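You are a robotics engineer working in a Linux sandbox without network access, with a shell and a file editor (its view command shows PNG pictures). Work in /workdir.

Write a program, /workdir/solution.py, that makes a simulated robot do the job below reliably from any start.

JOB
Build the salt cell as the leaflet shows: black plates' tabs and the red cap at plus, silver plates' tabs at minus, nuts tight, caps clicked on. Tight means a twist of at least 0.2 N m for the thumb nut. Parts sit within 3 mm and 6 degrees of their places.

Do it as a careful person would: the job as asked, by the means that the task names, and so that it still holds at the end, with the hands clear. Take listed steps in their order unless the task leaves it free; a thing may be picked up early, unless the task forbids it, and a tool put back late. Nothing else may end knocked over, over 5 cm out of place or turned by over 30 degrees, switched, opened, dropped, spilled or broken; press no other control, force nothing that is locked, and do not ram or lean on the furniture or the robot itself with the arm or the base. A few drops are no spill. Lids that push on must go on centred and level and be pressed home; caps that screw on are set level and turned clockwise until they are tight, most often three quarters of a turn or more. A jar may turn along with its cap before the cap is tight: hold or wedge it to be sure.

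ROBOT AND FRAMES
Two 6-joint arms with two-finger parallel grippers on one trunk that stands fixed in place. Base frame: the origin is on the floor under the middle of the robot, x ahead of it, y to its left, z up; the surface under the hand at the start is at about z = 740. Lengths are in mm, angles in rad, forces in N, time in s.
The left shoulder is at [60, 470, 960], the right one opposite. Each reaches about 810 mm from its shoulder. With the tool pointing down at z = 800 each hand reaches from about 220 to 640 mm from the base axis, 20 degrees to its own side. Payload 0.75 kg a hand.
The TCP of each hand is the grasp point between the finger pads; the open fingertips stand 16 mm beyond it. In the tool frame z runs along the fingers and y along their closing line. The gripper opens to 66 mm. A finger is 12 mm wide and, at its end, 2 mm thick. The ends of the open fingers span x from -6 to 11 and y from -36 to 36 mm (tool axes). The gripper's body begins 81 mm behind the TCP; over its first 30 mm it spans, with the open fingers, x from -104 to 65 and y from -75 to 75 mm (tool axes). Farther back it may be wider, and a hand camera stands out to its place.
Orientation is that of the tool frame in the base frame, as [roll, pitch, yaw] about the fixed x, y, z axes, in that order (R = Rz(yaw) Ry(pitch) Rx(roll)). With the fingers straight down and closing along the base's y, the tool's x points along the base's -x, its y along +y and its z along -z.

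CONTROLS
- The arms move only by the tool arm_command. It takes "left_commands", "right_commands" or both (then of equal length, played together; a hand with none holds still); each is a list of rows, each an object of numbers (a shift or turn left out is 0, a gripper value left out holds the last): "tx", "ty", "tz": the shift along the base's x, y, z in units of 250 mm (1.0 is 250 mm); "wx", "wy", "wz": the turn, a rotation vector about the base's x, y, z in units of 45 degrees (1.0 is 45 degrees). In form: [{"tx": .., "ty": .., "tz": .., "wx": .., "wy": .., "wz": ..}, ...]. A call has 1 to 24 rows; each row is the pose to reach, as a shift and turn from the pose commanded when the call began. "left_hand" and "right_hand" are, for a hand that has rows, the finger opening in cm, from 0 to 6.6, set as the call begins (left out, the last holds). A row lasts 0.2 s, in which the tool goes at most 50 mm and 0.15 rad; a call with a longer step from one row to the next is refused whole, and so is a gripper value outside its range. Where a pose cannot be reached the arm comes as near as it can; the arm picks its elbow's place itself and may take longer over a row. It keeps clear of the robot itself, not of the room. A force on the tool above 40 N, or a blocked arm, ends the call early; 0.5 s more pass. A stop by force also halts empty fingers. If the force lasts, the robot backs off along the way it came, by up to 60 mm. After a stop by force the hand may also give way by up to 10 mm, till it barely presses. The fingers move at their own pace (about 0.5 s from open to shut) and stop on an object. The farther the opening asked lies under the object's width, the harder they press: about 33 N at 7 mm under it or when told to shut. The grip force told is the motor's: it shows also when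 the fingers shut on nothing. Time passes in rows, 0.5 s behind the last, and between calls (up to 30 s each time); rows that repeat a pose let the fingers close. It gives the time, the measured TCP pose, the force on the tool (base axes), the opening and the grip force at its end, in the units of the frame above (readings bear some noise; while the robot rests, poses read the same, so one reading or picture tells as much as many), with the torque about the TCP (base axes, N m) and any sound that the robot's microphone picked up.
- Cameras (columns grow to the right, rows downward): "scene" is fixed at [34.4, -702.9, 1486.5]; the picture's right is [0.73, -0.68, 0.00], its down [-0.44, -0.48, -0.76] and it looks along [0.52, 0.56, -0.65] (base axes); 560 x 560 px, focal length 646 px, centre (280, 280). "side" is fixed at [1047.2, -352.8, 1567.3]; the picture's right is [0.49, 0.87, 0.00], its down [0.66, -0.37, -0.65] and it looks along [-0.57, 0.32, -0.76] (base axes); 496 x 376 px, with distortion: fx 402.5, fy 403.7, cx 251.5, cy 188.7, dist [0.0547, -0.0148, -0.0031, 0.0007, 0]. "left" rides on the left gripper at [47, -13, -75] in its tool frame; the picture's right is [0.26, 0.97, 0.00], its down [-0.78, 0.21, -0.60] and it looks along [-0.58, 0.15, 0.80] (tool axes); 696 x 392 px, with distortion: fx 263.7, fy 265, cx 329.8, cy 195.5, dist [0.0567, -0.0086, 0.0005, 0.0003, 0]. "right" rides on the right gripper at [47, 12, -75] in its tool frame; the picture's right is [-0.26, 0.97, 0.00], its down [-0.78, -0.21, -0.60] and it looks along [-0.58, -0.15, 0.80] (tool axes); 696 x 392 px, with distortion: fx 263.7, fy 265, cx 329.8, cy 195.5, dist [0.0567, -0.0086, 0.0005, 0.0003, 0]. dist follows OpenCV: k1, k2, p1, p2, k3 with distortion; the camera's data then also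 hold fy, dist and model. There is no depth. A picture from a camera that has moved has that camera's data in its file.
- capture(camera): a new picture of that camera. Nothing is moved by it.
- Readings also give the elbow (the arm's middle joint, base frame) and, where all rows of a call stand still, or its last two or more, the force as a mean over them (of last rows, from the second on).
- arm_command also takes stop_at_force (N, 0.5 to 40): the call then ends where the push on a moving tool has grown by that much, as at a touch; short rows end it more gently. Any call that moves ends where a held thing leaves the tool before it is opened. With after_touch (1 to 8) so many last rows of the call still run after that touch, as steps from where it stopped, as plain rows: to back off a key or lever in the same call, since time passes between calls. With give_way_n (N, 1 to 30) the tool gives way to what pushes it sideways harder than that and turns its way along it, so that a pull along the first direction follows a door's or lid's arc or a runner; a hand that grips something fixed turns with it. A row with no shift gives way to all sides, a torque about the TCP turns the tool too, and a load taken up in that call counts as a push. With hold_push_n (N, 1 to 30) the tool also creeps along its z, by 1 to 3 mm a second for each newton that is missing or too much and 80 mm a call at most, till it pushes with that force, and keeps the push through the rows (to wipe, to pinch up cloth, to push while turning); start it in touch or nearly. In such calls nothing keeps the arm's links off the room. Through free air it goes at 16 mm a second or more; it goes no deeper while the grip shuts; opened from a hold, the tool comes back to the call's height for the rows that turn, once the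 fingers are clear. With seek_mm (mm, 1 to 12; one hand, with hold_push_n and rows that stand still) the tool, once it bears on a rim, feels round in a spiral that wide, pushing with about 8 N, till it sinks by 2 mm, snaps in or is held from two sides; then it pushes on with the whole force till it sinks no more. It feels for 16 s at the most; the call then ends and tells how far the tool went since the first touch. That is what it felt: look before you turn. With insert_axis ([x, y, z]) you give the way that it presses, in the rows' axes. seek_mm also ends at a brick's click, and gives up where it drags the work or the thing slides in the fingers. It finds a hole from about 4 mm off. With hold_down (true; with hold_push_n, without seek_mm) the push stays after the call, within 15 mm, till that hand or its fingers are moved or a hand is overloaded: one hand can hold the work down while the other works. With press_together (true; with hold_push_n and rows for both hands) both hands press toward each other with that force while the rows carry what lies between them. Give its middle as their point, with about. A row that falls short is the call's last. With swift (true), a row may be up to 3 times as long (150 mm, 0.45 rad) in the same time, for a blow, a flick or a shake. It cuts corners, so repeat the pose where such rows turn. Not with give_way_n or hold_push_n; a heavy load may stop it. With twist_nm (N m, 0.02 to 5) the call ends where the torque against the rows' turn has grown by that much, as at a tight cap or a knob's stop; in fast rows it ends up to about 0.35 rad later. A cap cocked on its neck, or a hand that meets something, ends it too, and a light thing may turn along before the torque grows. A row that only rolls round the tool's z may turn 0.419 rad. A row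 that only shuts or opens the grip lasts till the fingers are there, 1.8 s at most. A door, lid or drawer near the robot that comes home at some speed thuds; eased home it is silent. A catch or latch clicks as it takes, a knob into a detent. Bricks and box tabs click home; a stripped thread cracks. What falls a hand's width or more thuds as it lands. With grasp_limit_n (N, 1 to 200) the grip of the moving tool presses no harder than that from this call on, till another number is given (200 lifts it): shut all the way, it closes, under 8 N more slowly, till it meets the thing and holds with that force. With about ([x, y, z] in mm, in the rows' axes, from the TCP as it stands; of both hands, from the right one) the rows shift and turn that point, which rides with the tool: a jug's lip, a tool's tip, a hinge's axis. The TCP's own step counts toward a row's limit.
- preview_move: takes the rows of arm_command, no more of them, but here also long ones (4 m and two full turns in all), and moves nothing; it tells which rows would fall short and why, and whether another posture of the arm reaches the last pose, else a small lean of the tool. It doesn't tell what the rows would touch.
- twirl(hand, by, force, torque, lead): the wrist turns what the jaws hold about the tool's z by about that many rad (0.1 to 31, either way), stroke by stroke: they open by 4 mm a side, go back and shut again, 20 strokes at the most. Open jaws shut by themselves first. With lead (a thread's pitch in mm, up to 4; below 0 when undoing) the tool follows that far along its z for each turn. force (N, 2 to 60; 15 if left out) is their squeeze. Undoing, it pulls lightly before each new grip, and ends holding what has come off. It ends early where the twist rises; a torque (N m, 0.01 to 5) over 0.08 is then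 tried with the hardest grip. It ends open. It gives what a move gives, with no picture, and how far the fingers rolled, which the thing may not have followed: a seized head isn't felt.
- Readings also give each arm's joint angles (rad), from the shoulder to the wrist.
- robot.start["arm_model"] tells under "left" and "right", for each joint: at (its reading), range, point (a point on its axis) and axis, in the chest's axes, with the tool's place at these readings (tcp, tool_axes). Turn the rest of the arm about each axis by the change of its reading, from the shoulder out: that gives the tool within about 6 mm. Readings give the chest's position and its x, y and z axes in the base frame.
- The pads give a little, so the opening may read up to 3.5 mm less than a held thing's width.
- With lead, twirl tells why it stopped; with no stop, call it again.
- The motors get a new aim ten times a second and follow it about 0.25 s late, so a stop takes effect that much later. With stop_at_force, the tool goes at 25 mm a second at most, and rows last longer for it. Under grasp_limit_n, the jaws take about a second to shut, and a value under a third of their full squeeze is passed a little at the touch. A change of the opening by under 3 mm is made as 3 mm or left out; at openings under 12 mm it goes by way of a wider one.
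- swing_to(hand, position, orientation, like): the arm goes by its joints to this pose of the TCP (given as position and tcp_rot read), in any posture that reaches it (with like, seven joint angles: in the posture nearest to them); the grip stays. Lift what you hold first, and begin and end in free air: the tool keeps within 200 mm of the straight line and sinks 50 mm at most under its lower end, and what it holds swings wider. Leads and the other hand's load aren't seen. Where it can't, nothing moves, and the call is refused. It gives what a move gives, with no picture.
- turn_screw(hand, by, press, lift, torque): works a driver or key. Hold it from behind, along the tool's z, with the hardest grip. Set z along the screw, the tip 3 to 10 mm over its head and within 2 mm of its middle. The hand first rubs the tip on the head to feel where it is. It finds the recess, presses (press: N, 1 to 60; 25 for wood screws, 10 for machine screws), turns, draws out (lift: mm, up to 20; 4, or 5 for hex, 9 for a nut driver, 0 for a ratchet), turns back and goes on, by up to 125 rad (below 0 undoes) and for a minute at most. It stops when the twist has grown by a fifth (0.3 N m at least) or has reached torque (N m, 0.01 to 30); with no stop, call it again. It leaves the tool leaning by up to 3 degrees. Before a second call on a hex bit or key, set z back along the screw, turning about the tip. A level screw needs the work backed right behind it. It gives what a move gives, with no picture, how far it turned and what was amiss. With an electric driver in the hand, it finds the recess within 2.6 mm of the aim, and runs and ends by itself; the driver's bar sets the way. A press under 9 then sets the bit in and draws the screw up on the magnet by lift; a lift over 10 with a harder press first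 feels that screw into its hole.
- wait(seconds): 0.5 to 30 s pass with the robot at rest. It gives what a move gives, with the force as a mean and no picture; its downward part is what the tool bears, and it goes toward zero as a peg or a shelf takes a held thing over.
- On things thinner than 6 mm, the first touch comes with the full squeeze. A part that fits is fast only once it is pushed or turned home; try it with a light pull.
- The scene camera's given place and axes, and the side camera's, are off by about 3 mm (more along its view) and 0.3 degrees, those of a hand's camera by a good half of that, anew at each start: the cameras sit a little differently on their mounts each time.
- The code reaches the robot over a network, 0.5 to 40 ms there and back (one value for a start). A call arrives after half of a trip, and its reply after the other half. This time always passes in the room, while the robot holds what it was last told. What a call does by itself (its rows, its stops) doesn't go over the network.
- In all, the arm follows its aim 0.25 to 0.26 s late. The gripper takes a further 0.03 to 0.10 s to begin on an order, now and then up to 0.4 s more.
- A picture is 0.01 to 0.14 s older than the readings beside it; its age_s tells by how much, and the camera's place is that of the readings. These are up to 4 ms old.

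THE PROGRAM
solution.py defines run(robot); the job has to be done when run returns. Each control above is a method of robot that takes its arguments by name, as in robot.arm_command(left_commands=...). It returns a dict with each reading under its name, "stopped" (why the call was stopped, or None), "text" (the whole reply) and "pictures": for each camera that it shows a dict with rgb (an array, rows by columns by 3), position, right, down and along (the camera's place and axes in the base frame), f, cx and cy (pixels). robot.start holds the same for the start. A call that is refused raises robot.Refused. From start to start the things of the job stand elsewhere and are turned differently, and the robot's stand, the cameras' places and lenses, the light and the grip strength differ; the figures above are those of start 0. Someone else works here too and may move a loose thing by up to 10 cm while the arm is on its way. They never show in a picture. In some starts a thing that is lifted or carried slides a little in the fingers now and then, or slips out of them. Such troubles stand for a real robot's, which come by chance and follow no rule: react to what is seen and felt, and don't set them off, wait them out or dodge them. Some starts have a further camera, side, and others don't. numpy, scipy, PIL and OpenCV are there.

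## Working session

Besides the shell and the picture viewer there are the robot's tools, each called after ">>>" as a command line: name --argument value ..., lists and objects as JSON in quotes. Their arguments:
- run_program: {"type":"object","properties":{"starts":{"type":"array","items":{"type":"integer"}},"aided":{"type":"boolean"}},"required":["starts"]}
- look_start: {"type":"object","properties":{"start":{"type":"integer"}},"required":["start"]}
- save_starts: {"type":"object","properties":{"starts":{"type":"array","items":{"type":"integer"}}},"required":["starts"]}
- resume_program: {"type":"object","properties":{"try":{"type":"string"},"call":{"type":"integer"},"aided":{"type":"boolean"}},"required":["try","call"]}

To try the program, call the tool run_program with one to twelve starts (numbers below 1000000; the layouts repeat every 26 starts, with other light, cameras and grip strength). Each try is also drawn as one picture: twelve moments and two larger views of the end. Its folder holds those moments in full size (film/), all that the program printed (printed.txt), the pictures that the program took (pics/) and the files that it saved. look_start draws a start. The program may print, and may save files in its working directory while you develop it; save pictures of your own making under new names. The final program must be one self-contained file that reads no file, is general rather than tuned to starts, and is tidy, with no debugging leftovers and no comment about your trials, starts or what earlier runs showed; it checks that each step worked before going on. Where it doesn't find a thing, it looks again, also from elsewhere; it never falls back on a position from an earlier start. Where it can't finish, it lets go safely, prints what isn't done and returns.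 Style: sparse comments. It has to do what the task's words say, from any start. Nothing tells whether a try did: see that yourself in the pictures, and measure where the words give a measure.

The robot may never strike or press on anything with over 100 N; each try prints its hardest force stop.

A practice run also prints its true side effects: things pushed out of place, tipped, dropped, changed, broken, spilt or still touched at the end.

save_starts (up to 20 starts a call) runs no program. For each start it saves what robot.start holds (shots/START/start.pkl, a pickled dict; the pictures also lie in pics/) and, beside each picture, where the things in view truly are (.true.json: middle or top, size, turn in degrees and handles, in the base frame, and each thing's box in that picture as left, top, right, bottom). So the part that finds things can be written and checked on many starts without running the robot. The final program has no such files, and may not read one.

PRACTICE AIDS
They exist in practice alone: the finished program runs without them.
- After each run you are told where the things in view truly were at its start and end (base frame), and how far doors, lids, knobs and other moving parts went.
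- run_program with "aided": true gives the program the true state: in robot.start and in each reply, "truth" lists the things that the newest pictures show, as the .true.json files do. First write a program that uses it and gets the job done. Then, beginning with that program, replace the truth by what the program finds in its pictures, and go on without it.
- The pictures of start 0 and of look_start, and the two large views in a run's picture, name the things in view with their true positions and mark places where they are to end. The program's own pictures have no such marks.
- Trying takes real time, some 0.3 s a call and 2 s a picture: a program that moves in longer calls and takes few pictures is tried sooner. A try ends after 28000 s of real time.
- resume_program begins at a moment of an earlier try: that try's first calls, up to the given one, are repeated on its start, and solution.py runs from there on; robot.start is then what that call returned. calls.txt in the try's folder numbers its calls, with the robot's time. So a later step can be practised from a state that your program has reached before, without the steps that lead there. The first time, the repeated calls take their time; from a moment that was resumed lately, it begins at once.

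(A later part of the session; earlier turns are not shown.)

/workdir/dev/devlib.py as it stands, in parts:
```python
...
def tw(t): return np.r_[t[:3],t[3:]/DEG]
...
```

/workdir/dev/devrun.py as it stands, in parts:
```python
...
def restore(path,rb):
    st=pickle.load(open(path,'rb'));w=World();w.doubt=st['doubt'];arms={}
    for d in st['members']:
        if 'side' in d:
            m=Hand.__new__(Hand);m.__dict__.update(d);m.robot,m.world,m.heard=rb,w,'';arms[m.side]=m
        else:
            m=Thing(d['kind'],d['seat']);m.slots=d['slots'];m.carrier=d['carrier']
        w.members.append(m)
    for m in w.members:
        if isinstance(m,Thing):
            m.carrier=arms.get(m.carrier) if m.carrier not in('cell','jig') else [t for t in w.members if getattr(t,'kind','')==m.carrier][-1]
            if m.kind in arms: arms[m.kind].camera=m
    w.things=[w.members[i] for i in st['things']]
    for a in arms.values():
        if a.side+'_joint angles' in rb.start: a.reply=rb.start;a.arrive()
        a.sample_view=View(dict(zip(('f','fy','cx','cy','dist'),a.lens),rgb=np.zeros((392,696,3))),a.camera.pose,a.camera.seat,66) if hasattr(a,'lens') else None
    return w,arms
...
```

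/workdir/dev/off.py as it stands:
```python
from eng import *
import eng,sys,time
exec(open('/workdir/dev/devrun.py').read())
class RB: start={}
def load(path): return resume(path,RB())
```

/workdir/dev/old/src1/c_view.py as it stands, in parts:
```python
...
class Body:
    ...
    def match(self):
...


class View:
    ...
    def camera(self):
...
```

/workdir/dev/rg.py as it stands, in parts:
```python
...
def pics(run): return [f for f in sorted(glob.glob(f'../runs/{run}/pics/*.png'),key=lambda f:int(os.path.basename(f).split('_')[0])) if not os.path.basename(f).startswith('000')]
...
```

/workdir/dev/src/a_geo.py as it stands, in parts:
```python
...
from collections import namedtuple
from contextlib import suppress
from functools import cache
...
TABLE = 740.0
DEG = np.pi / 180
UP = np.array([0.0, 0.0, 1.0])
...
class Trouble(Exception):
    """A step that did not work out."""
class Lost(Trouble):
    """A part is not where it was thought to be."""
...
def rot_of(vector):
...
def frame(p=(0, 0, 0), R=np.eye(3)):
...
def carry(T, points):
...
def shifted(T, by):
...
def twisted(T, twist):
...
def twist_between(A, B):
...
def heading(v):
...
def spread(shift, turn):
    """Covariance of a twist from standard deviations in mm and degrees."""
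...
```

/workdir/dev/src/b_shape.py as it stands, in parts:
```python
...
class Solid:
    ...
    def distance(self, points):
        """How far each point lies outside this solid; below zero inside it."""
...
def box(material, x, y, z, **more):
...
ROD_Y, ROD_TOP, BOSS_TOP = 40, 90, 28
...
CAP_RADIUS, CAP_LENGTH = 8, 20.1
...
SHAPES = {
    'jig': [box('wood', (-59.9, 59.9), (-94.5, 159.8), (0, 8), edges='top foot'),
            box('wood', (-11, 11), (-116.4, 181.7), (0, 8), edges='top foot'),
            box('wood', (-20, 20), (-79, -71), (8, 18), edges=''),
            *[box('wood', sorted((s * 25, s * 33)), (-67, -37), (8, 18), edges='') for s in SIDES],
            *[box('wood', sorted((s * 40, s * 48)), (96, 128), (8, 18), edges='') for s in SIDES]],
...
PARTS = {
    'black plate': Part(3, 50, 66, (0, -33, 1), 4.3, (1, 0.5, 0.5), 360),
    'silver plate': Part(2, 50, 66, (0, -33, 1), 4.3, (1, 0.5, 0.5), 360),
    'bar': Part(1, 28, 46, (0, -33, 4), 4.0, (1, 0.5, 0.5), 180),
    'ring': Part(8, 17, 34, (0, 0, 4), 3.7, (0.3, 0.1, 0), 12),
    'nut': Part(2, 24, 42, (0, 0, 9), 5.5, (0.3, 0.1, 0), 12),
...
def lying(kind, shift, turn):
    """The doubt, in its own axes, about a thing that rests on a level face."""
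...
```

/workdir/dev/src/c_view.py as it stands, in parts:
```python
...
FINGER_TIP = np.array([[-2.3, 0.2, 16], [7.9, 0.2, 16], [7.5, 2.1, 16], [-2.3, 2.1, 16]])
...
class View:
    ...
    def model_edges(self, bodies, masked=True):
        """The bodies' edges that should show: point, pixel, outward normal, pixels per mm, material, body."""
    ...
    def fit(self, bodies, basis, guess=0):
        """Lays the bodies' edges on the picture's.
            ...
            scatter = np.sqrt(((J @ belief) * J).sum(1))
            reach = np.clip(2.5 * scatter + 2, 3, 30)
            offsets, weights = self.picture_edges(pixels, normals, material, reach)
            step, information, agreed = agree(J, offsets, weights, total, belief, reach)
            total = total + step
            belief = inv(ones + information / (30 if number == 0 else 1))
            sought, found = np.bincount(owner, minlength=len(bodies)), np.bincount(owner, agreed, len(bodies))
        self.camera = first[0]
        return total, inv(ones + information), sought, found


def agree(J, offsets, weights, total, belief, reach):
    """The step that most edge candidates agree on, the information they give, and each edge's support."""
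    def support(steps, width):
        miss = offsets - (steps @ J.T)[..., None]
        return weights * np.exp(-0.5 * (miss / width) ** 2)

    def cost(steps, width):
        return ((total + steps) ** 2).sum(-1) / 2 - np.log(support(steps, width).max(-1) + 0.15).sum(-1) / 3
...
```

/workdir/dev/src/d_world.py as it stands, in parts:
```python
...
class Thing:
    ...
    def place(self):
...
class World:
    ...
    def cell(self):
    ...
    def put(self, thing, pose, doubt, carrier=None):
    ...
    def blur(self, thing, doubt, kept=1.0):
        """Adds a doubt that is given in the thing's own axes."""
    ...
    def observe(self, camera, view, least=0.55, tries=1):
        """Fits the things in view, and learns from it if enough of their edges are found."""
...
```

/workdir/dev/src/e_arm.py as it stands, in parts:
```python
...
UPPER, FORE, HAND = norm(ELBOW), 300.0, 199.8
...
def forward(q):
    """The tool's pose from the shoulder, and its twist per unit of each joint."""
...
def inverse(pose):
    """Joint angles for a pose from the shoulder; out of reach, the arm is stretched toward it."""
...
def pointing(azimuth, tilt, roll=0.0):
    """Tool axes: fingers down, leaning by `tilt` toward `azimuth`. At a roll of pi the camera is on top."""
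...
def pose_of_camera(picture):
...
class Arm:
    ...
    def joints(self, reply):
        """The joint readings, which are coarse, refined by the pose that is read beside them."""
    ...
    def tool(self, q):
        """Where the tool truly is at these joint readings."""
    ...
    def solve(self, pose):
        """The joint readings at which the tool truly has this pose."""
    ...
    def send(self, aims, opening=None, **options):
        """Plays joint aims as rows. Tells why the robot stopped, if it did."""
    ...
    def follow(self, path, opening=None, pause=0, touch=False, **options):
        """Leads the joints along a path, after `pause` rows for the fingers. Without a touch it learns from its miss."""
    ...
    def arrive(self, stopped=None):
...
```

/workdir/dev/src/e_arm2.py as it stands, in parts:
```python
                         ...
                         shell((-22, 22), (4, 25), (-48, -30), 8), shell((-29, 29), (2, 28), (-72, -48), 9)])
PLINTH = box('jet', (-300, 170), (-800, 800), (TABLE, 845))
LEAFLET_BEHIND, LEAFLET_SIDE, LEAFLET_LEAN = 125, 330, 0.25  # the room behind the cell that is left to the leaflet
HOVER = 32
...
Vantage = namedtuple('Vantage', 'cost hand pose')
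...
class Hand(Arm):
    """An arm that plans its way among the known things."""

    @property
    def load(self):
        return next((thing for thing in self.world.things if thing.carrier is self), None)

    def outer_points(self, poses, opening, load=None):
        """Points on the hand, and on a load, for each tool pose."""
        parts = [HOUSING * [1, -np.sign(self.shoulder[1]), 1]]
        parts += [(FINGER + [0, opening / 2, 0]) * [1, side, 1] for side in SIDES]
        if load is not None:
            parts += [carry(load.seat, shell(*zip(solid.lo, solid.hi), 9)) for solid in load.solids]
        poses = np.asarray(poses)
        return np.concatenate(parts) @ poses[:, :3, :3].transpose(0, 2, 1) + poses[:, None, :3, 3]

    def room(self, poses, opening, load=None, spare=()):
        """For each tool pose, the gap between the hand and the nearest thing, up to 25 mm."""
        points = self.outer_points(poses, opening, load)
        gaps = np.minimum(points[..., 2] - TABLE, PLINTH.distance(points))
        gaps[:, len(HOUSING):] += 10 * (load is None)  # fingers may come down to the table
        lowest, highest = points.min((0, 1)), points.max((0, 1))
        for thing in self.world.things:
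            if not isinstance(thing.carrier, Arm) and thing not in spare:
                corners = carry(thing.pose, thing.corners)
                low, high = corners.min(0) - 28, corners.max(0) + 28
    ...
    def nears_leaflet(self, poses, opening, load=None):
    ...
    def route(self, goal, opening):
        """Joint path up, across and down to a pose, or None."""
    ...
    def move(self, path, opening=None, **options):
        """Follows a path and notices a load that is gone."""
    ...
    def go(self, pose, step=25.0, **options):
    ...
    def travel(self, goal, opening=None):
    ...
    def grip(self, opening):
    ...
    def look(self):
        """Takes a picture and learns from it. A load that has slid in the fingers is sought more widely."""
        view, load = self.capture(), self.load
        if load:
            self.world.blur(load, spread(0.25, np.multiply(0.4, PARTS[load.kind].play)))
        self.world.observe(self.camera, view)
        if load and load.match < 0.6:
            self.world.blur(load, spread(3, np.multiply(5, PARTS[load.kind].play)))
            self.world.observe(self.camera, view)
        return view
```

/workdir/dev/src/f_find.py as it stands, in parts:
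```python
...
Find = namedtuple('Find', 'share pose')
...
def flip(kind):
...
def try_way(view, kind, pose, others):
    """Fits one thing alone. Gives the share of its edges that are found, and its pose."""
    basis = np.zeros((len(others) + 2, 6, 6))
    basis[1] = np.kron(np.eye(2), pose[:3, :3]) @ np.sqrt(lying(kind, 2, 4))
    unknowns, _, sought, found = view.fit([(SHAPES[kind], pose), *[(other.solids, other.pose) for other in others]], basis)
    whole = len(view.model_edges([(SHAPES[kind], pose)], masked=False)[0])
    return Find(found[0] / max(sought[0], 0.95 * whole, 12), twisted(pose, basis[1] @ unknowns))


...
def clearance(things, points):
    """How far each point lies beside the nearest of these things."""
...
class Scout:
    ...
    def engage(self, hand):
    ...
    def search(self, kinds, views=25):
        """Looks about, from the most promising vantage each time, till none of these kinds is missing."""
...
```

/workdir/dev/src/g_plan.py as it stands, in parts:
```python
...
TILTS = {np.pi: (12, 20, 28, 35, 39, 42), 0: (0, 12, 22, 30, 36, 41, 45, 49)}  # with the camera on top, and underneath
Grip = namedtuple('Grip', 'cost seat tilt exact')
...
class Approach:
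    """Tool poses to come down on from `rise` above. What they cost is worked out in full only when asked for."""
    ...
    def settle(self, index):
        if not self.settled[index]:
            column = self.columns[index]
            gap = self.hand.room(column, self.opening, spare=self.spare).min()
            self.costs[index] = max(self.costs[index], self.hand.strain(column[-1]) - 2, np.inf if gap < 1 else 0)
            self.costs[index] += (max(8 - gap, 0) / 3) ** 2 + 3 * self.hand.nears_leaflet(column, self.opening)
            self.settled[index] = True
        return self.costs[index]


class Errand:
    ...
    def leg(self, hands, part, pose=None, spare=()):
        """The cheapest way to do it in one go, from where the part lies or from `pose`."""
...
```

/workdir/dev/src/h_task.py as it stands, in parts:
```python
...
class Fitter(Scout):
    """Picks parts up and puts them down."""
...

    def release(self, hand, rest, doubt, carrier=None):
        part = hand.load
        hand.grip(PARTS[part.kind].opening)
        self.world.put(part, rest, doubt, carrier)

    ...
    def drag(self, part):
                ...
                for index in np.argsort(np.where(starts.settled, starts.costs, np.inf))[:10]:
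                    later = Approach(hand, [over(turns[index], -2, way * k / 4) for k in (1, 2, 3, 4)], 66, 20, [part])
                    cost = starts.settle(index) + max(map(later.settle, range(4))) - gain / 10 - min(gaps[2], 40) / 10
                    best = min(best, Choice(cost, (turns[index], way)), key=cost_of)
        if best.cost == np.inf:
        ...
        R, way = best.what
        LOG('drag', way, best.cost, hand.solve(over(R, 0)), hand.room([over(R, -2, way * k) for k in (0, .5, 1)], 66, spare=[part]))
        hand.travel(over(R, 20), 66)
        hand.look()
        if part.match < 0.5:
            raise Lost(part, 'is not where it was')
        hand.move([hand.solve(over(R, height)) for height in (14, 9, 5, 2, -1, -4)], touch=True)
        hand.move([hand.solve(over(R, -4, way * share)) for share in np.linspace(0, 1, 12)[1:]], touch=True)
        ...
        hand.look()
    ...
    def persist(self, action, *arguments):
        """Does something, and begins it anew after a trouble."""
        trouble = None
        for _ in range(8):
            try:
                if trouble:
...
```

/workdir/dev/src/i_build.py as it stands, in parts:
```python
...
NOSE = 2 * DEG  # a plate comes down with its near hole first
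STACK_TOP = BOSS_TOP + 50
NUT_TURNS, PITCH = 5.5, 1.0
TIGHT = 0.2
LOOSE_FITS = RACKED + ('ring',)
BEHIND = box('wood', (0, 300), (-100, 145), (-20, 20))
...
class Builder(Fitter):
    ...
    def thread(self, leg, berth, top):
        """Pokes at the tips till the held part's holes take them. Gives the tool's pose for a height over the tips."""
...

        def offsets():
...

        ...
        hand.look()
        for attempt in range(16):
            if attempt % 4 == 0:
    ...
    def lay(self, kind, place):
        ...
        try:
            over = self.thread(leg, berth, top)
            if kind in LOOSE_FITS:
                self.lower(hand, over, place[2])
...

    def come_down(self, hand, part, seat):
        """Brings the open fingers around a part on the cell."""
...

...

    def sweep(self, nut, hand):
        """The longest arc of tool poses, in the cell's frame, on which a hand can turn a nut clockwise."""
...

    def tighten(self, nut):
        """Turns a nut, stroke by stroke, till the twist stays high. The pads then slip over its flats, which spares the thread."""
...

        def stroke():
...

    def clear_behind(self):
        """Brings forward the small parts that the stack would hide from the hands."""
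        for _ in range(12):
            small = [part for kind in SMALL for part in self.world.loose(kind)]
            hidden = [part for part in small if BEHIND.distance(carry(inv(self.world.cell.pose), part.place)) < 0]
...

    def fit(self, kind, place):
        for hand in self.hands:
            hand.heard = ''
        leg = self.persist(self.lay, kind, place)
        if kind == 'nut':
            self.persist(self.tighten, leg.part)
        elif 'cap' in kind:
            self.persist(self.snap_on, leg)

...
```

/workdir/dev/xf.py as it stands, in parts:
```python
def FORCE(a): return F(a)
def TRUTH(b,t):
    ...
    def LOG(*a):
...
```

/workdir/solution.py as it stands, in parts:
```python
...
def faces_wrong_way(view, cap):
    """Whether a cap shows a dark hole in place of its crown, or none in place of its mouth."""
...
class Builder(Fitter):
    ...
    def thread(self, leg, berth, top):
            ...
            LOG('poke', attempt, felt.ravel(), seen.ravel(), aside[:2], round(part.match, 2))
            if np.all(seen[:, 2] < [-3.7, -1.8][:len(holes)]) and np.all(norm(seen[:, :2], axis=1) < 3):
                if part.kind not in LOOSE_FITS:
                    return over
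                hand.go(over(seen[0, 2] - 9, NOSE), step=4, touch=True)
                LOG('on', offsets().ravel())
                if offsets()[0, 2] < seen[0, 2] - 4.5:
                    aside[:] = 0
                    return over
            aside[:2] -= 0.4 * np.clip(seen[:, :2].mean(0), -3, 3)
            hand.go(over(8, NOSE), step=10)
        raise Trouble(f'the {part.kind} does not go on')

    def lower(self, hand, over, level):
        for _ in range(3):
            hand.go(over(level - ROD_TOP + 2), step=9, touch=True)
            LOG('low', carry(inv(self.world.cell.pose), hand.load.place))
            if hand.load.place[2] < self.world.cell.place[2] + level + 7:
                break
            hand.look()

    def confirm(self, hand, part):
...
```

View /workdir/start0/pics/000_side.png

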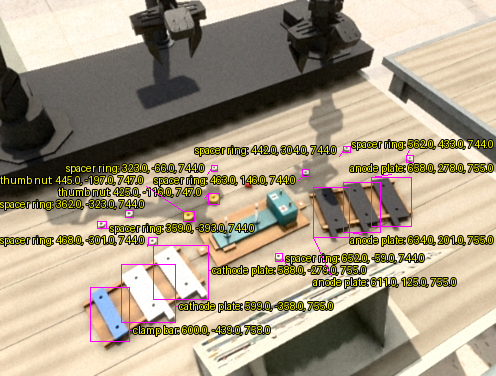

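```bash
cd /workdir/dev; cat > t5.py <<'E'
from rg import *
import re
res=[]
for run in sorted(glob.glob('../runs/038_*'))+sorted(glob.glob('../runs/037_*')):
    b=load(run+'/cal.pkl');P=pics(os.path.basename(run))
    for l in open(run+'/log.txt'):
        m=re.match(r' *(\d+) +\d+ p(\d+) down',l)
        if m:
            f=P[int(m[2])-1];p=json.load(open(f[:-3]+'json'));side='left' if 'left' in f else 'right'
            h=[h for h in b.hands if h.side==side][0]
            T=shifted(pose_of_camera(p)@inv(h.camera.seat),-32*UP)
            pts=h.outer_points([T],34)[0];d=PLINTH.distance(pts);i=d.argmin()
            q=inverse(shifted(T,-h.shoulder));w=T[:3,3]-T[:3,2]*HAND
            res.append((round(d[i]),run[-7:],m[1],side,T[:3,3].round(),pts[i].round(),w.round(),q.round(2)))
for r in sorted(res,key=lambda r:r[0])[:10]: print(*r)
print([r for r in res if r[2]=='1657'])
E
python t5.py
```

```text
-1 _start1 1657 left [ 263. -158.  762.] [ 169. -112.  830.] [226. -60. 932.] [-1.27  1.02  1.01  0.05  0.56  0.01]
2 _start6 91 right [327. -52. 761.] [172.  27. 783.] [211.  31. 900.] [ 1.28  0.98  1.23 -0.77  1.34 -0.93]
2 _start6 203 right [342.  41. 763.] [172.   3. 783.] [203.  11. 903.] [ 1.28  0.91  1.37 -1.11  0.77 -1.51]
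3 _start6 136 right [342.  37. 761.] [173.  -4. 783.] [204.   6. 903.] [ 1.28  0.9   1.39 -1.12  0.75 -1.5 ]
3 _start6 234 right [340. -45. 758.] [173.   0. 782.] [211.  14. 899.] [ 1.27  0.93  1.33 -0.87  1.18 -1.02]
3 _start6 386 right [342.  42. 763.] [173.   1. 784.] [204.   9. 904.] [ 1.28  0.9   1.38 -1.11  0.75 -1.5 ]
4 _start6 72 right [343.  40. 760.] [174.  -2. 781.] [206.   7. 901.] [ 1.27  0.91  1.38 -1.12  0.75 -1.51]
5 start22 134 right [332.  57. 755.] [175.   1. 809.] [233.   0. 919.] [ 1.22  0.87  1.38 -0.79  0.54 -1.77]
5 _start6 293 right [344.  39. 763.] [175.  -1. 784.] [206.   8. 904.] [ 1.27  0.9   1.38 -1.11  0.76 -1.52]
6 _start6 324 right [344. -43. 760.] [176.   1. 783.] [214.  15. 900.] [ 1.26  0.94  1.32 -0.87  1.18 -1.04]
[(-1, '_start1', '1657', 'left', array([ 263., -158.,  762.]), array([ 169., -112.,  830.]), array([226., -60., 932.]), array([-1.27,  1.02,  1.01,  0.05,  0.56,  0.01]))]
```

```bash
cd /workdir/dev; rm -rf src_038; cp -r src src_038; cat > ed1.py <<'E'
import re
def sub(path, old, new):
    s=open(path).read()
    assert s.count(old)==1,(path,old,s.count(old))
    open(path,'w').write(s.replace(old,new))
E
cat > e1.py <<'E'
from ed1 import sub
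sub('src/a_geo.py','from contextlib import suppress','from contextlib import contextmanager, suppress')
sub('src/c_view.py','''        return total, inv(ones + information), sought, found

''','''        return total, inv(ones + information), sought, found

    def fit_alone(self, solids, pose, doubt, others=()):
        """Fits one body among others that stay. Gives its pose, and its edges sought and found."""
        basis = np.zeros((len(others) + 2, 6, 6))
        basis[1] = np.kron(np.eye(2), pose[:3, :3]) @ np.sqrt(doubt)
        unknowns, _, sought, found = self.fit([(solids, pose), *[(other.solids, other.pose) for other in others]], basis)
        return twisted(pose, basis[1] @ unknowns), sought[0], found[0]

''')
sub('src/f_find.py','''    """Fits one thing alone. Gives the share of its edges that are found, and its pose."""
    basis = np.zeros((len(others) + 2, 6, 6))
    basis[1] = np.kron(np.eye(2), pose[:3, :3]) @ np.sqrt(lying(kind, 2, 4) + play)
    unknowns, _, sought, found = view.fit([(SHAPES[kind], pose), *[(other.solids, other.pose) for other in others]], basis)
    whole = len(view.model_edges([(SHAPES[kind], pose)], masked=False)[0])
    return Find(found[0] / max(sought[0], 0.95 * whole, 12), twisted(pose, basis[1] @ unknowns))
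''','''    """The share of a thing's edges that are found near a pose, and where they put it."""
    whole = len(view.model_edges([(SHAPES[kind], pose)], masked=False)[0])
    pose, sought, found = view.fit_alone(SHAPES[kind], pose, lying(kind, 2, 4) + play, others)
    return Find(found / max(sought, 0.95 * whole, 12), pose)
''')
sub('src/e_arm2.py','''            self.world.blur(load, spread(3, np.multiply(5, PARTS[load.kind].play)))
            self.world.observe(self.camera, view)
''','''            pose, sought, found = view.fit_alone(load.solids, load.pose, spread(3, np.multiply(5, PARTS[load.kind].play)))
            LOG('wide', load.kind, round(load.match, 2), round(found / max(sought, 12), 2), carry(inv(load.pose), pose[:3, 3]))
            if found / max(sought, 12) > max(load.match + 0.2, 0.6):
                self.world.put(load, pose, spread(1, np.multiply(1.5, PARTS[load.kind].play)), self)
                self.world.observe(self.camera, view)
''')
sub('src/e_arm2.py','''    """An arm that plans its way among the known things."""

''','''    """An arm that plans its way among the known things."""

    def __init__(self, robot, world, side):
        super().__init__(robot, world, side)
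        self.shunned = []

    @contextmanager
    def trying(self, pose):
        """A tool pose at which a trouble comes up is shunned from then on."""
        self.shunned.append(pose)
        yield
        self.shunned.pop()

    def dislike(self, pose):
        return sum(4 for shunned in self.shunned if norm((pose - shunned)[:3] * [100, 100, 100, 1]) < 25)

''')
sub('src/e_arm2.py',"PLINTH = box('jet', (-300, 170)","PLINTH = box('jet', (-300, 172)")
sub('src/g_plan.py','''            self.costs[index] += (max(8 - gap, 0) / 3) ** 2 + 3 * self.hand.nears_leaflet(column, self.opening)
''','''            self.costs[index] += (max(8 - gap, 0) / 3) ** 2 + 3 * self.hand.nears_leaflet(column, self.opening)
            self.costs[index] += self.hand.dislike(column[0])
''')
sub('devrun.py',"m.robot,m.world,m.heard=rb,w,''","m.robot,m.world,m.heard,m.shunned=rb,w,'',[]")
E
python e1.py; grep -n "def pick" -A42 src/h_task.py | head -5
```

```text
18:    def pick(self, leg):
19-        hand, part, facts = leg.hand, leg.part, PARTS[leg.part.kind]
20-
21-        def over(height):
22-            return shifted(part.pose @ leg.turn @ inv(leg.seat), height * UP)
```

```bash
cd /workdir/runs; python - <<'E'
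import re,glob,numpy as np
R=[]
for f in glob.glob('038_*/log.txt'):
    L=open(f).read().splitlines()
    for i,l in enumerate(L):
        if 'PICK' in l: k=l
        if ' down ' in l:
            v=np.array(re.search(r'\[(.*?)\]',l)[1].split(),float);R.append((np.linalg.norm(v).round(1),v,f[4:11],k[14:70],L[i+1][14:80]))
R.sort(key=lambda r:-r[0]);print(len(R),np.percentile([r[0] for r in R],[50,90,99]))
for r in R[:8]: print(*r)
E
grep -B3 -A8 "slipped" 038_*/log.txt | cut -c1-170
```

```text
325 [1.2   2.2   3.676]
7.2 [ 3.5  -4.96  3.91] start1/  PICK left black cap [ 274. -170.  748.] -> [580.  61. 7  held 14.0 [ 8.12 -0.    0.26 -0.    1.5   0.  ]
4.8 [-3.41  1.27 -3.13] start6/ PICK left black plate [647. 257. 754.] -> [389.  38. 748 held 49.6 [-3.57 -0.   -2.02 -0.   -0.44  0.  ]
3.7 [-2.9   1.62 -1.71] start22 PICK right bar [ 589. -516.  754.] -> [370.  80. 740.] c held 27.4 [-0.86  0.   -0.98  0.    0.03 -0.  ]
3.7 [-0.16 -1.24 -3.44] start3/ PICK right silver plate [290. 138. 748.] -> [ 552. -150. held 49.3 [ 3.32 -0.   -2.78 -0.    0.58 -0.  ]
3.6 [ 0.17 -1.29 -3.36] start5/  PICK right nut [ 412. -103.  740.] -> [ 554. -143.  819  held 23.2 [ 2.53 -0.   -2.38  0.   -0.03 -0.  ]
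3.3 [ 2.44 -0.04 -2.15] start2/ PICK right black plate [298.  76. 750.] -> [ 548. -103.  held 49.3 [ 0.3  -0.   -1.63  0.   -0.09  0.  ]
3.3 [-1.79  0.58 -2.7 ] start2/ PICK right silver plate [ 549. -319.  754.] -> [271.  99 held 49.3 [-1.82 -0.   -2.76 -0.   -0.5   0.  ]
3.2 [2.83 0.84 1.12] start14 PICK right black plate [ 329. -102.  748.] -> [ 555. -15 held 49.4 [-1.63  0.    0.6  -0.   -0.04 -0.  ]
038_start2/log.txt-  91  212 p34 PICK right black plate [273.  99. 748.] -> [ 547. -104.  768.] cost 0.3 tilt 35 top
038_start2/log.txt-  95  223 p35 down -0.4 [ 1.15 -0.62 -0.38]
038_start2/log.txt-  97  226 p35 held 49.3 [ 0.38 -0.    0.04  0.    0.01 -0.  ]
038_start2/log.txt:  98  228 p35 TROUBLE the black plate slipped out of the fingers
038_start2/log.txt- 104  238 p38 det black plate 0.48 0.96 [298.  76. 750.]
038_start2/log.txt- 104  238 p38 PICK right black plate [298.  76. 750.] -> [ 548. -103.  768.] cost 1.5 tilt 27 top
038_start2/log.txt- 107  243 p39 down -2.1 [ 2.44 -0.04 -2.15]
038_start2/log.txt- 109  246 p39 held 49.3 [ 0.3  -0.   -1.63  0.   -0.09  0.  ]
038_start2/log.txt- 115  252 p42 poke 0 [ 0.31  0.88 -9.52  0.38  0.83 -6.72] [ 0.09  0.75 -9.74 -0.06  0.7  -7.01] [0. 0.] 0.94
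038_start2/log.txt- 116  254 p42 on [ -0.1   -0.43 -22.    -0.1   -0.46 -19.69]
038_start2/log.txt- 117  256 p42 low [-0.23 -0.19 28.14]
038_start2/log.txt- 120  259 p43 confirm black plate 79 0.96 [-0.02  0.24 27.82]
```

```bash
cd /workdir/dev; cat > e2.py <<'E'
from ed1 import sub
s=open('src/h_task.py').read()
a=s.index('    def pick(self, leg):');b=s.index('    def release(')
s=s[:a]+'''    def reach_for(self, leg):
        """Brings the open fingers down around a part, after a look at it."""
        hand, part = leg.hand, leg.part

        def over(height):
            return shifted(part.pose @ leg.turn @ inv(leg.seat), height * UP)

        hand.travel(over(HOVER), PARTS[part.kind].opening)
        for _ in range(3):
            view = hand.look()
            if part.match < 0.5:
                raise Lost(part, 'is not where it was')
            if 'cap' in part.kind and faces_wrong_way(view, part):
                self.world.put(part, part.pose @ flip(part.kind), lying(part.kind, 2, 4))
                raise Trouble(f'the {part.kind} lies the other way round')
            if norm(twist_between(hand.pose, over(HOVER))[:2]) < 6:
                break
            hand.go(over(HOVER))
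        hand.move([hand.solve(over(height)) for height in (22, 14, 9, 5, 1)], touch=True)
        short = (hand.pose - over(0))[2, 3]
        if short > 1.7:
            hand.move([hand.solve(over(1.5 - min(short, 6)))], touch=True)
        LOG('down', round(short, 1), twist_between(over(0), hand.pose)[:3])
        if norm((hand.pose - over(0))[:3, 3]) > 6:
            hand.go(over(HOVER))
            raise Trouble(f'the hand does not get down to the {part.kind}')

    def pick(self, leg):
        hand, part, facts = self.engage(leg.hand), leg.part, PARTS[leg.part.kind]
        with hand.trying(part.pose @ leg.turn @ inv(leg.seat)):
            self.reach_for(leg)
            hand.grip(0)
            if abs(hand.opening - facts.width) > 4:
                hand.grip(facts.opening)
                hand.go(shifted(hand.pose, HOVER * UP))
                raise Lost(part, 'was missed')
        seat = inv(hand.pose) @ part.pose @ leg.turn
        R = rot_of(np.cross(seat[:3, 0], leg.seat[:3, 0])) @ seat[:3, :3]
        spot = carry(inv(leg.seat), [0, 0, 12])
        spot[0] = 0
        self.world.put(part, hand.pose @ frame(carry(seat, spot) * [1, 0, 1] - R @ spot, R),
                       spread(1, np.multiply(1.5, facts.play)), hand)
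        hand.go(shifted(hand.pose, HOVER * UP), step=16)

'''+s[b:]
open('src/h_task.py','w').write(s)
sub('src/h_task.py','''        hand.travel(over(R, 20), 66)
        hand.look()
        if part.match < 0.5:
            raise Lost(part, 'is not where it was')
''','''        with hand.trying(over(R, -2)):
            hand.travel(over(R, 20), 66)
            hand.look()
            if part.sought > 15 and part.match < 0.5:
                raise Lost(part, 'is not where it was')
''')
sub('src/h_task.py','for _ in range(8):\n            try:','for _ in range(12):\n            try:')

sub('src/i_build.py','''            if np.all(seen[:, 2] < [-3.7, -1.8][:len(holes)]) and np.all(norm(seen[:, :2], axis=1) < 3):
                if part.kind not in LOOSE_FITS:
                    return over
                hand.go(over(seen[0, 2] - 9, NOSE), step=4, touch=True)
                LOG('on', offsets().ravel())
                if offsets()[0, 2] < seen[0, 2] - 4.5:
                    aside[:] = 0
                    return over
            aside[:2] -= 0.4 * np.clip(seen[:, :2].mean(0), -3, 3)
            hand.go(over(8, NOSE), step=10)
        raise Trouble(f'the {part.kind} does not go on')

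    def lower(self, hand, over, level):
        for _ in range(3):
            hand.go(over(level - ROD_TOP + 2), step=9, touch=True)
            LOG('low', carry(inv(self.world.cell.pose), hand.load.place))
            if hand.load.place[2] < self.world.cell.place[2] + level + 7:
                break
            hand.look()
''','''            miss = seen[:, :2].mean(0)
            next_aside = np.clip(aside[:2] - 0.4 * np.clip(miss, -3, 3), -2.5, 2.5)
            if np.all(seen[:, 2] < [-3.7, -1.8][:len(holes)]) and np.all(norm(seen[:, :2], axis=1) < 3):
                if part.kind not in LOOSE_FITS:
                    return over
                aside[:2] = miss
                hand.go(over(seen[0, 2] - 9, NOSE), step=4, touch=True)
                LOG('on', offsets().ravel())
                if offsets()[0, 2] < seen[0, 2] - 4.5:
                    return over
            hand.go(over(8, NOSE), step=10)
            aside[:2] = next_aside
        raise Trouble(f'the {part.kind} does not go on')

    def lower(self, hand, over, level):
        """Lowers a part along the rods in short stages, as far as it will go."""
        def height():
            return hand.load.place[2] - self.world.cell.place[2] - ROD_TOP

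        floor = level + 2 - ROD_TOP
        for _ in range(5):
            before = height()
            if before > floor + 4:
                hand.go(over(max(before - 18, floor)), step=9, touch=True)
                LOG('low', carry(inv(self.world.cell.pose), hand.load.place))
                if height() > max(before - 5, floor + 4):
                    hand.look()
''')
E
python e2.py; grep -h poke ../runs/038_*/log.txt | awk '{print $5}' | sort -n | uniq -c | tr '\n' ';'
```

```text
    215 0;     80 1;     30 2;     17 3;      9 4;      7 5;      7 6;      7 7;      7 8;      7 9;      7 10;      6 11;      6 12;      6 13;      5 14;      5 15;
```

```bash
cd /workdir/dev; cat > e3.py <<'E'
from ed1 import sub
sub('src/i_build.py','''            miss = seen[:, :2].mean(0)
            next_aside = np.clip(aside[:2] - 0.4 * np.clip(miss, -3, 3), -2.5, 2.5)
''','''            miss, tried = seen[:, :2].mean(0), aside[:2].copy()
''')
sub('src/i_build.py','''            hand.go(over(8, NOSE), step=10)
            aside[:2] = next_aside
''','''            aside[:2] = tried - 0.4 * np.clip(miss, -3, 3)
            hand.go(over(8, NOSE), step=10)
        if 'cap' in part.kind:
            part.seat = part.seat @ flip(part.kind)
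''')
sub('src/i_build.py','for attempt in range(16):','for attempt in range(12):')
sub('src/i_build.py','''            over = self.thread(leg, berth, top)
''','''            with hand.trying(leg.berth @ inv(leg.seat)):
                over = self.thread(leg, berth, top)
''')
s=open('src/i_build.py').read()
a=s.index('    def come_down(');b=s.index('    def sweep(')
s=s[:a]+'''    def come_down(self, hand, pose, opening):
        """Brings a hand down to a tool pose that is given in the cell's frame."""
        cell = self.world.cell
        self.engage(hand).travel(shifted(cell.pose @ pose, 25 * UP), opening)
        hand.look()
        hand.go(cell.pose @ pose, step=7, touch=opening == 0)

    def let_go(self, hand, opening):
        hand.follow([hand.q], opening, pause=2, touch=True)
        hand.go(shifted(hand.pose, 25 * UP))
        self.world.blur(self.world.cell, lying('cell', 0.3, 0.1))
        hand.look()

    def over_crown(self, cap):
        """The best hand, and tool pose in the cell's frame, to set the shut fingertips on a cap."""
        cell, best = self.world.cell, Vantage(np.inf, None, None)
        crown, edges = carry(cap.pose, (CAP_LENGTH - 1) * UP), FINGER_TIP[:2] * [1, 0, 1]
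        for hand in self.hands:
            turns = [pointing(heading(crown - hand.shoulder) + aside * DEG, tilt * DEG, roll)
                     for aside, tilt, roll in product((0, -20, 20), range(10, 70, 5), TILTS)]
            poses = [frame(crown - R @ edges[np.argmin(edges @ R[2])], R) for R in turns]
            approach = Approach(hand, poses, 0, 25, [cap])
            for index, pose in enumerate(poses):
                cost = approach.settle(index) + 3 * (1 + pose[2, 2])
                best = min(best, Vantage(cost, hand, inv(cell.pose) @ pose), key=cost_of)
        return best

    def snap_on(self, leg):
        """Pushes a cap straight down, harder each time, till it clicks: on its crown, or else in a pinch."""
        cap, opening = leg.part, PARTS[leg.part.kind].opening
        pinch = Vantage(0, leg.hand, cap.seat @ inv(leg.seat))
        for pinching in (False, True):
            cost, hand, pose = pinch if pinching else self.over_crown(cap)
            if cost == np.inf:
                continue
            LOG('cap', hand.side, cost, np.arccos(-pose[2, 2]) / DEG, pose[2, 0])
            with hand.trying(self.world.cell.pose @ pose):
                self.come_down(hand, pose, opening * pinching)
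                hand.grip(0)
                rest, lever, stopped, hand.heard = hand.aim, forward(hand.q)[1][2], None, ''
                for force in range(5, 38, 4):
                    if not stopped and 'snap' not in hand.heard:
                        stopped = hand.send([rest - force * lever / hand.STIFFNESS] * 3)
                        LOG('press', force, FORCE(hand), hand.heard, (hand.tool(hand.joints(hand.reply)) - self.world.cell.pose @ pose)[:3, 3])
                hand.arrive(stopped or hand.send([rest] * 2))
                self.world.blur(cap, spread([0, 0, 1], 0))
                self.let_go(hand, opening)
                LOG('snapped', cap.seat[:3, 3], cap.match)
            if 'snap' in hand.heard:
                return
        raise Trouble(f'the {cap.kind} has not clicked')

'''+s[b:]
a=s.index('    def tighten(');b=s.index('    def clear_behind(')
s=s[:a]+'''    def stroke(self, hand, poses):
        """Turns the shut fingers along tool poses and brings them back open. Gives the twist after each piece of the way.

        Pads that cam off the nut end the stroke early.
        """
        path, twists = [hand.solve(self.world.cell.pose @ pose) for pose in poses], []
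        for piece in np.array_split(path[1:], PIECES):
            stopped = hand.follow(piece, 0, pause=0 if twists else 3, touch=True)
            if stopped or hand.opening < PARTS['nut'].width - 5:
                self.let_go(hand, PARTS['nut'].opening)
                self.persist(self.come_down, hand, poses[0], PARTS['nut'].opening)
                return twists
            twists.append(-hand.pose[:3, 2] @ hand.reply[hand.side + '_ft_torque'] / abs(hand.pose[2, 2]))
        hand.follow(path[-2::-1], 36, pause=2)
        return twists

    def tighten(self, nut):
        """Turns a nut till the twist has stood well above that of its free run. The pads slip before the thread is at risk."""
        hand, arc = max(((hand, self.sweep(nut, hand)) for hand in self.hands), key=lambda pair: len(pair[1]))
        if len(arc) < 11:
            raise Trouble('there is no room to turn the nut')
        share, free, excess = (len(arc) - 1) * 3 / 360, [], 0
        marks = np.linspace(0, len(arc) - 1, max(int(len(arc) / 2.5) + 2, PIECES + 1))
        poses = [twisted(arc[int(k)], k % 1 * twist_between(arc[int(k)], arc[int(np.ceil(k))])) for k in marks]
        self.persist(self.come_down, hand, poses[0], PARTS['nut'].opening)
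        for number in range(int(2.5 * NUT_TURNS / share)):
            twists = self.stroke(hand, poses)
            if len(free) > 2 and nut.seat[2, 3] < STACK_TOP + 2 * PITCH:
                rises = np.full(PIECES, 1.5 * TIGHT if twists else 0)
                rises[:len(twists)] = twists - np.median(free, 0)[:len(twists)]
                excess = max(excess + rises.mean() - TIGHT / 2, 0)
                LOG('stroke', number, rises, len(twists), round(excess, 2), nut.seat[2, 3].round(1), round(nut.match, 2), TRUTH(self, nut))
            else:
                LOG('free', number, np.array(twists), nut.seat[2, 3].round(1))
            if excess > 1.5 * TIGHT:
                return self.let_go(hand, PARTS['nut'].opening)
            if not excess and len(twists) == PIECES:
                free.append(twists)
            nut.seat[2, 3] = max(nut.seat[2, 3] - share * PITCH, STACK_TOP - 0.5)
            if number % 3 == 0:
                self.world.blur(nut, spread([0, 0, 0.4], 0))
                self.world.blur(self.world.cell, lying('cell', 0.3, 0.1))
                hand.look()
        self.let_go(hand, PARTS['nut'].opening)
        raise Trouble('the nut does not get tight')

'''+s[b:]
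open('src/i_build.py','w').write(s)
sub('src/i_build.py','''        for hand in self.hands:
            hand.heard = ''
        leg = self.persist(self.lay, kind, place)
        if kind == 'nut':
            for nut in [leg.part] + [thing for thing in self.world.things if thing.kind == kind and thing.carrier and thing is not leg.part]:
                self.persist(self.tighten, nut)
''','''        leg = self.persist(self.lay, kind, place)
        if kind == 'nut':
            self.tighten(leg.part)
''')
sub('src/i_build.py','TIGHT = 0.2\n','TIGHT, PIECES = 0.2, 5\n')
E
python e3.py; grep -h heard ../runs/038_*/printed.txt | sed 's/^ *[0-9]* //' | sort | uniq -c;  grep -n "heard" ../runs/038_start1/printed.txt ../runs/038_start2/printed.txt
```

```text
     20 heard snap
../runs/038_start1/printed.txt:4:   1634 heard snap
../runs/038_start1/printed.txt:7:   1746 heard snap
../runs/038_start2/printed.txt:5:   791 heard snap
../runs/038_start2/printed.txt:6:   823 heard snap
```

```bash
cd /workdir/runs; python - <<'E'
import re,glob,numpy as np
for d in sorted(glob.glob('038_*')):
    L=[(int(l.split()[0]),l) for l in open(d+'/log.txt') if l.split()[0].isdigit()]
    out=[]
    for l in open(d+'/printed.txt'):
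        m=re.match(r' *STOP (\d+) stopped in row (\d+).*left the tool',l)
        if m:
            n=int(m[1]);p=[x for x in L if x[0]<n][-1];k=p[1].split()[3:5]
            look=k[0]=='stroke' and int(k[1])%3==0
            out.append('%s+%d(r%s)'%(k[0][:2],n-p[0]-look,m[2]))
    print(d,*out)
E
```

```text
038_start1 st+6(r1)
038_start14 st+5(r4) id+4(r5) st+3(r4) st+3(r4) id+2(r4) id+3(r4) st+4(r5) st+3(r3) id+4(r5) id+4(r4)
038_start19 st+3(r3) st+6(r3)
038_start2 he+1(r6) st+4(r3)
038_start22 st+3(r5)
038_start25
038_start3 st+4(r4) st+3(r4) id+2(r5) st+3(r4) st+3(r4) id+2(r5) id+6(r5)
038_start4
038_start5 st+3(r5) id+3(r4) id+5(r3)
038_start6
038_start7 st+2(r5) st+3(r5)
038_start8 st+3(r5)
```

```bash
cd /workdir/dev; cat > e4.py <<'E'
from ed1 import sub
sub('src/i_build.py','TIGHT, PIECES = 0.2, 5\n','TIGHT, PIECES = 0.2, 6\n')
sub('src/i_build.py','''        for pinching in (False, True):
            cost, hand, pose = pinch if pinching else self.over_crown(cap)
            if cost == np.inf:
                continue
''','''        for pinching in (False, True):
            cost, hand, pose = pinch if pinching else self.over_crown(cap)
            if cost == np.inf or self.clicked():
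                continue
''')
sub('src/i_build.py','''rest, lever, stopped, hand.heard = hand.aim, forward(hand.q)[1][2], None, \'\'''','''rest, lever, stopped = hand.aim, forward(hand.q)[1][2], None''')
sub('src/i_build.py',"if not stopped and 'snap' not in hand.heard:","if not stopped and not self.clicked():")
sub('src/i_build.py','''            if 'snap' in hand.heard:
                return
        raise Trouble(f'the {cap.kind} has not clicked')
''','''        if not self.clicked():
            raise Trouble(f'the {cap.kind} has not clicked')

    def clicked(self):
        return any('snap' in hand.heard for hand in self.hands)
''')
sub('src/i_build.py','''        leg = self.persist(self.lay, kind, place)
''','''        for hand in self.hands:
            hand.heard = ''
        leg = self.persist(self.lay, kind, place)
''')
sub('src/g_plan.py','''spot[2] - TABLE - 0.3)
''','''max(spot[2] - TABLE - 0.3, 3.5))
''')
sub('src/g_plan.py','''            cost = ((tilt - 33) / 20) ** 2 + 2 * (end - 1) + 2 * bool(cant)
            found.append(Grip(cost, inv(frame(spot - R @ middle, R)) @ rest, tilt, (roll > 0) != ('cap' in kind)))
''','''            cost = ((tilt - (10 if shallow else 33)) / 20) ** 2 + 2 * (end - 1) + 2 * bool(cant)
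            found.append(Grip(cost, inv(frame(spot - R @ middle, R)) @ rest, tilt, (roll > 0) != ('cap' in kind) and not shallow))
''')
sub('src/g_plan.py','''    found = []
    for side, end, roll in product''','''    shallow, found = 'plate' in kind and level == TABLE, []
    for side, end, roll in product''')
sub('src/g_plan.py','''("plate" in kind and tilt > 35 and level > TABLE)'''.replace('"',"'"),'''("plate" in kind and tilt > 35 and not shallow)'''.replace('"',"'"))
E
python e4.py; cat > xp.py <<'E'
def steps():
    return [('black plate',(0,0,BOSS_TOP)),('silver plate',(0,0,BOSS_TOP+2)),('black plate',(0,0,BOSS_TOP+4))]
_pk=Fitter.pick
SLIPS=[]
def _pick(b,leg):
    _pk(b,leg)
    h=leg.hand;part=leg.part
    if 'plate' in part.kind:
        s=part.seat.copy();h.look();LOG('inhand',part.match,tw(twist_between(s,part.seat)))
_tv=Hand.travel
def _travel(h,goal,opening=None):
    part=h.load
    if part and 'plate' in part.kind and SLIPS[-1:]!=[CUR[0]]:
        path=h.route(goal,h.opening)
        for k,q in enumerate(path or []):
            c=carry(h.tool(q)@part.seat,part.corners)
            if k>2 and clearance([t for t in h.world.things if t is not part],c).min()>(10,-30)[CUR[0]%2] and c[:,2].min()<900:
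                SLIPS.append(CUR[0]);h.follow(path[:k+1]);LOG('DROP',part.place.round());h.grip(60);h.grip(0);h.move([h.q])
    _tv(h,goal,opening)
CUR=[0]
_fit=Builder.fit
def fit(b,kind,place):
    _fit(b,kind,place);CUR[0]+=1
Builder.fit=fit;Hand.travel=_travel;Fitter.pick=_pick
Builder.clear_behind=lambda b:None
E
sh mk.sh xh2.py xp.py xf.py
```

```text
(no output)
```

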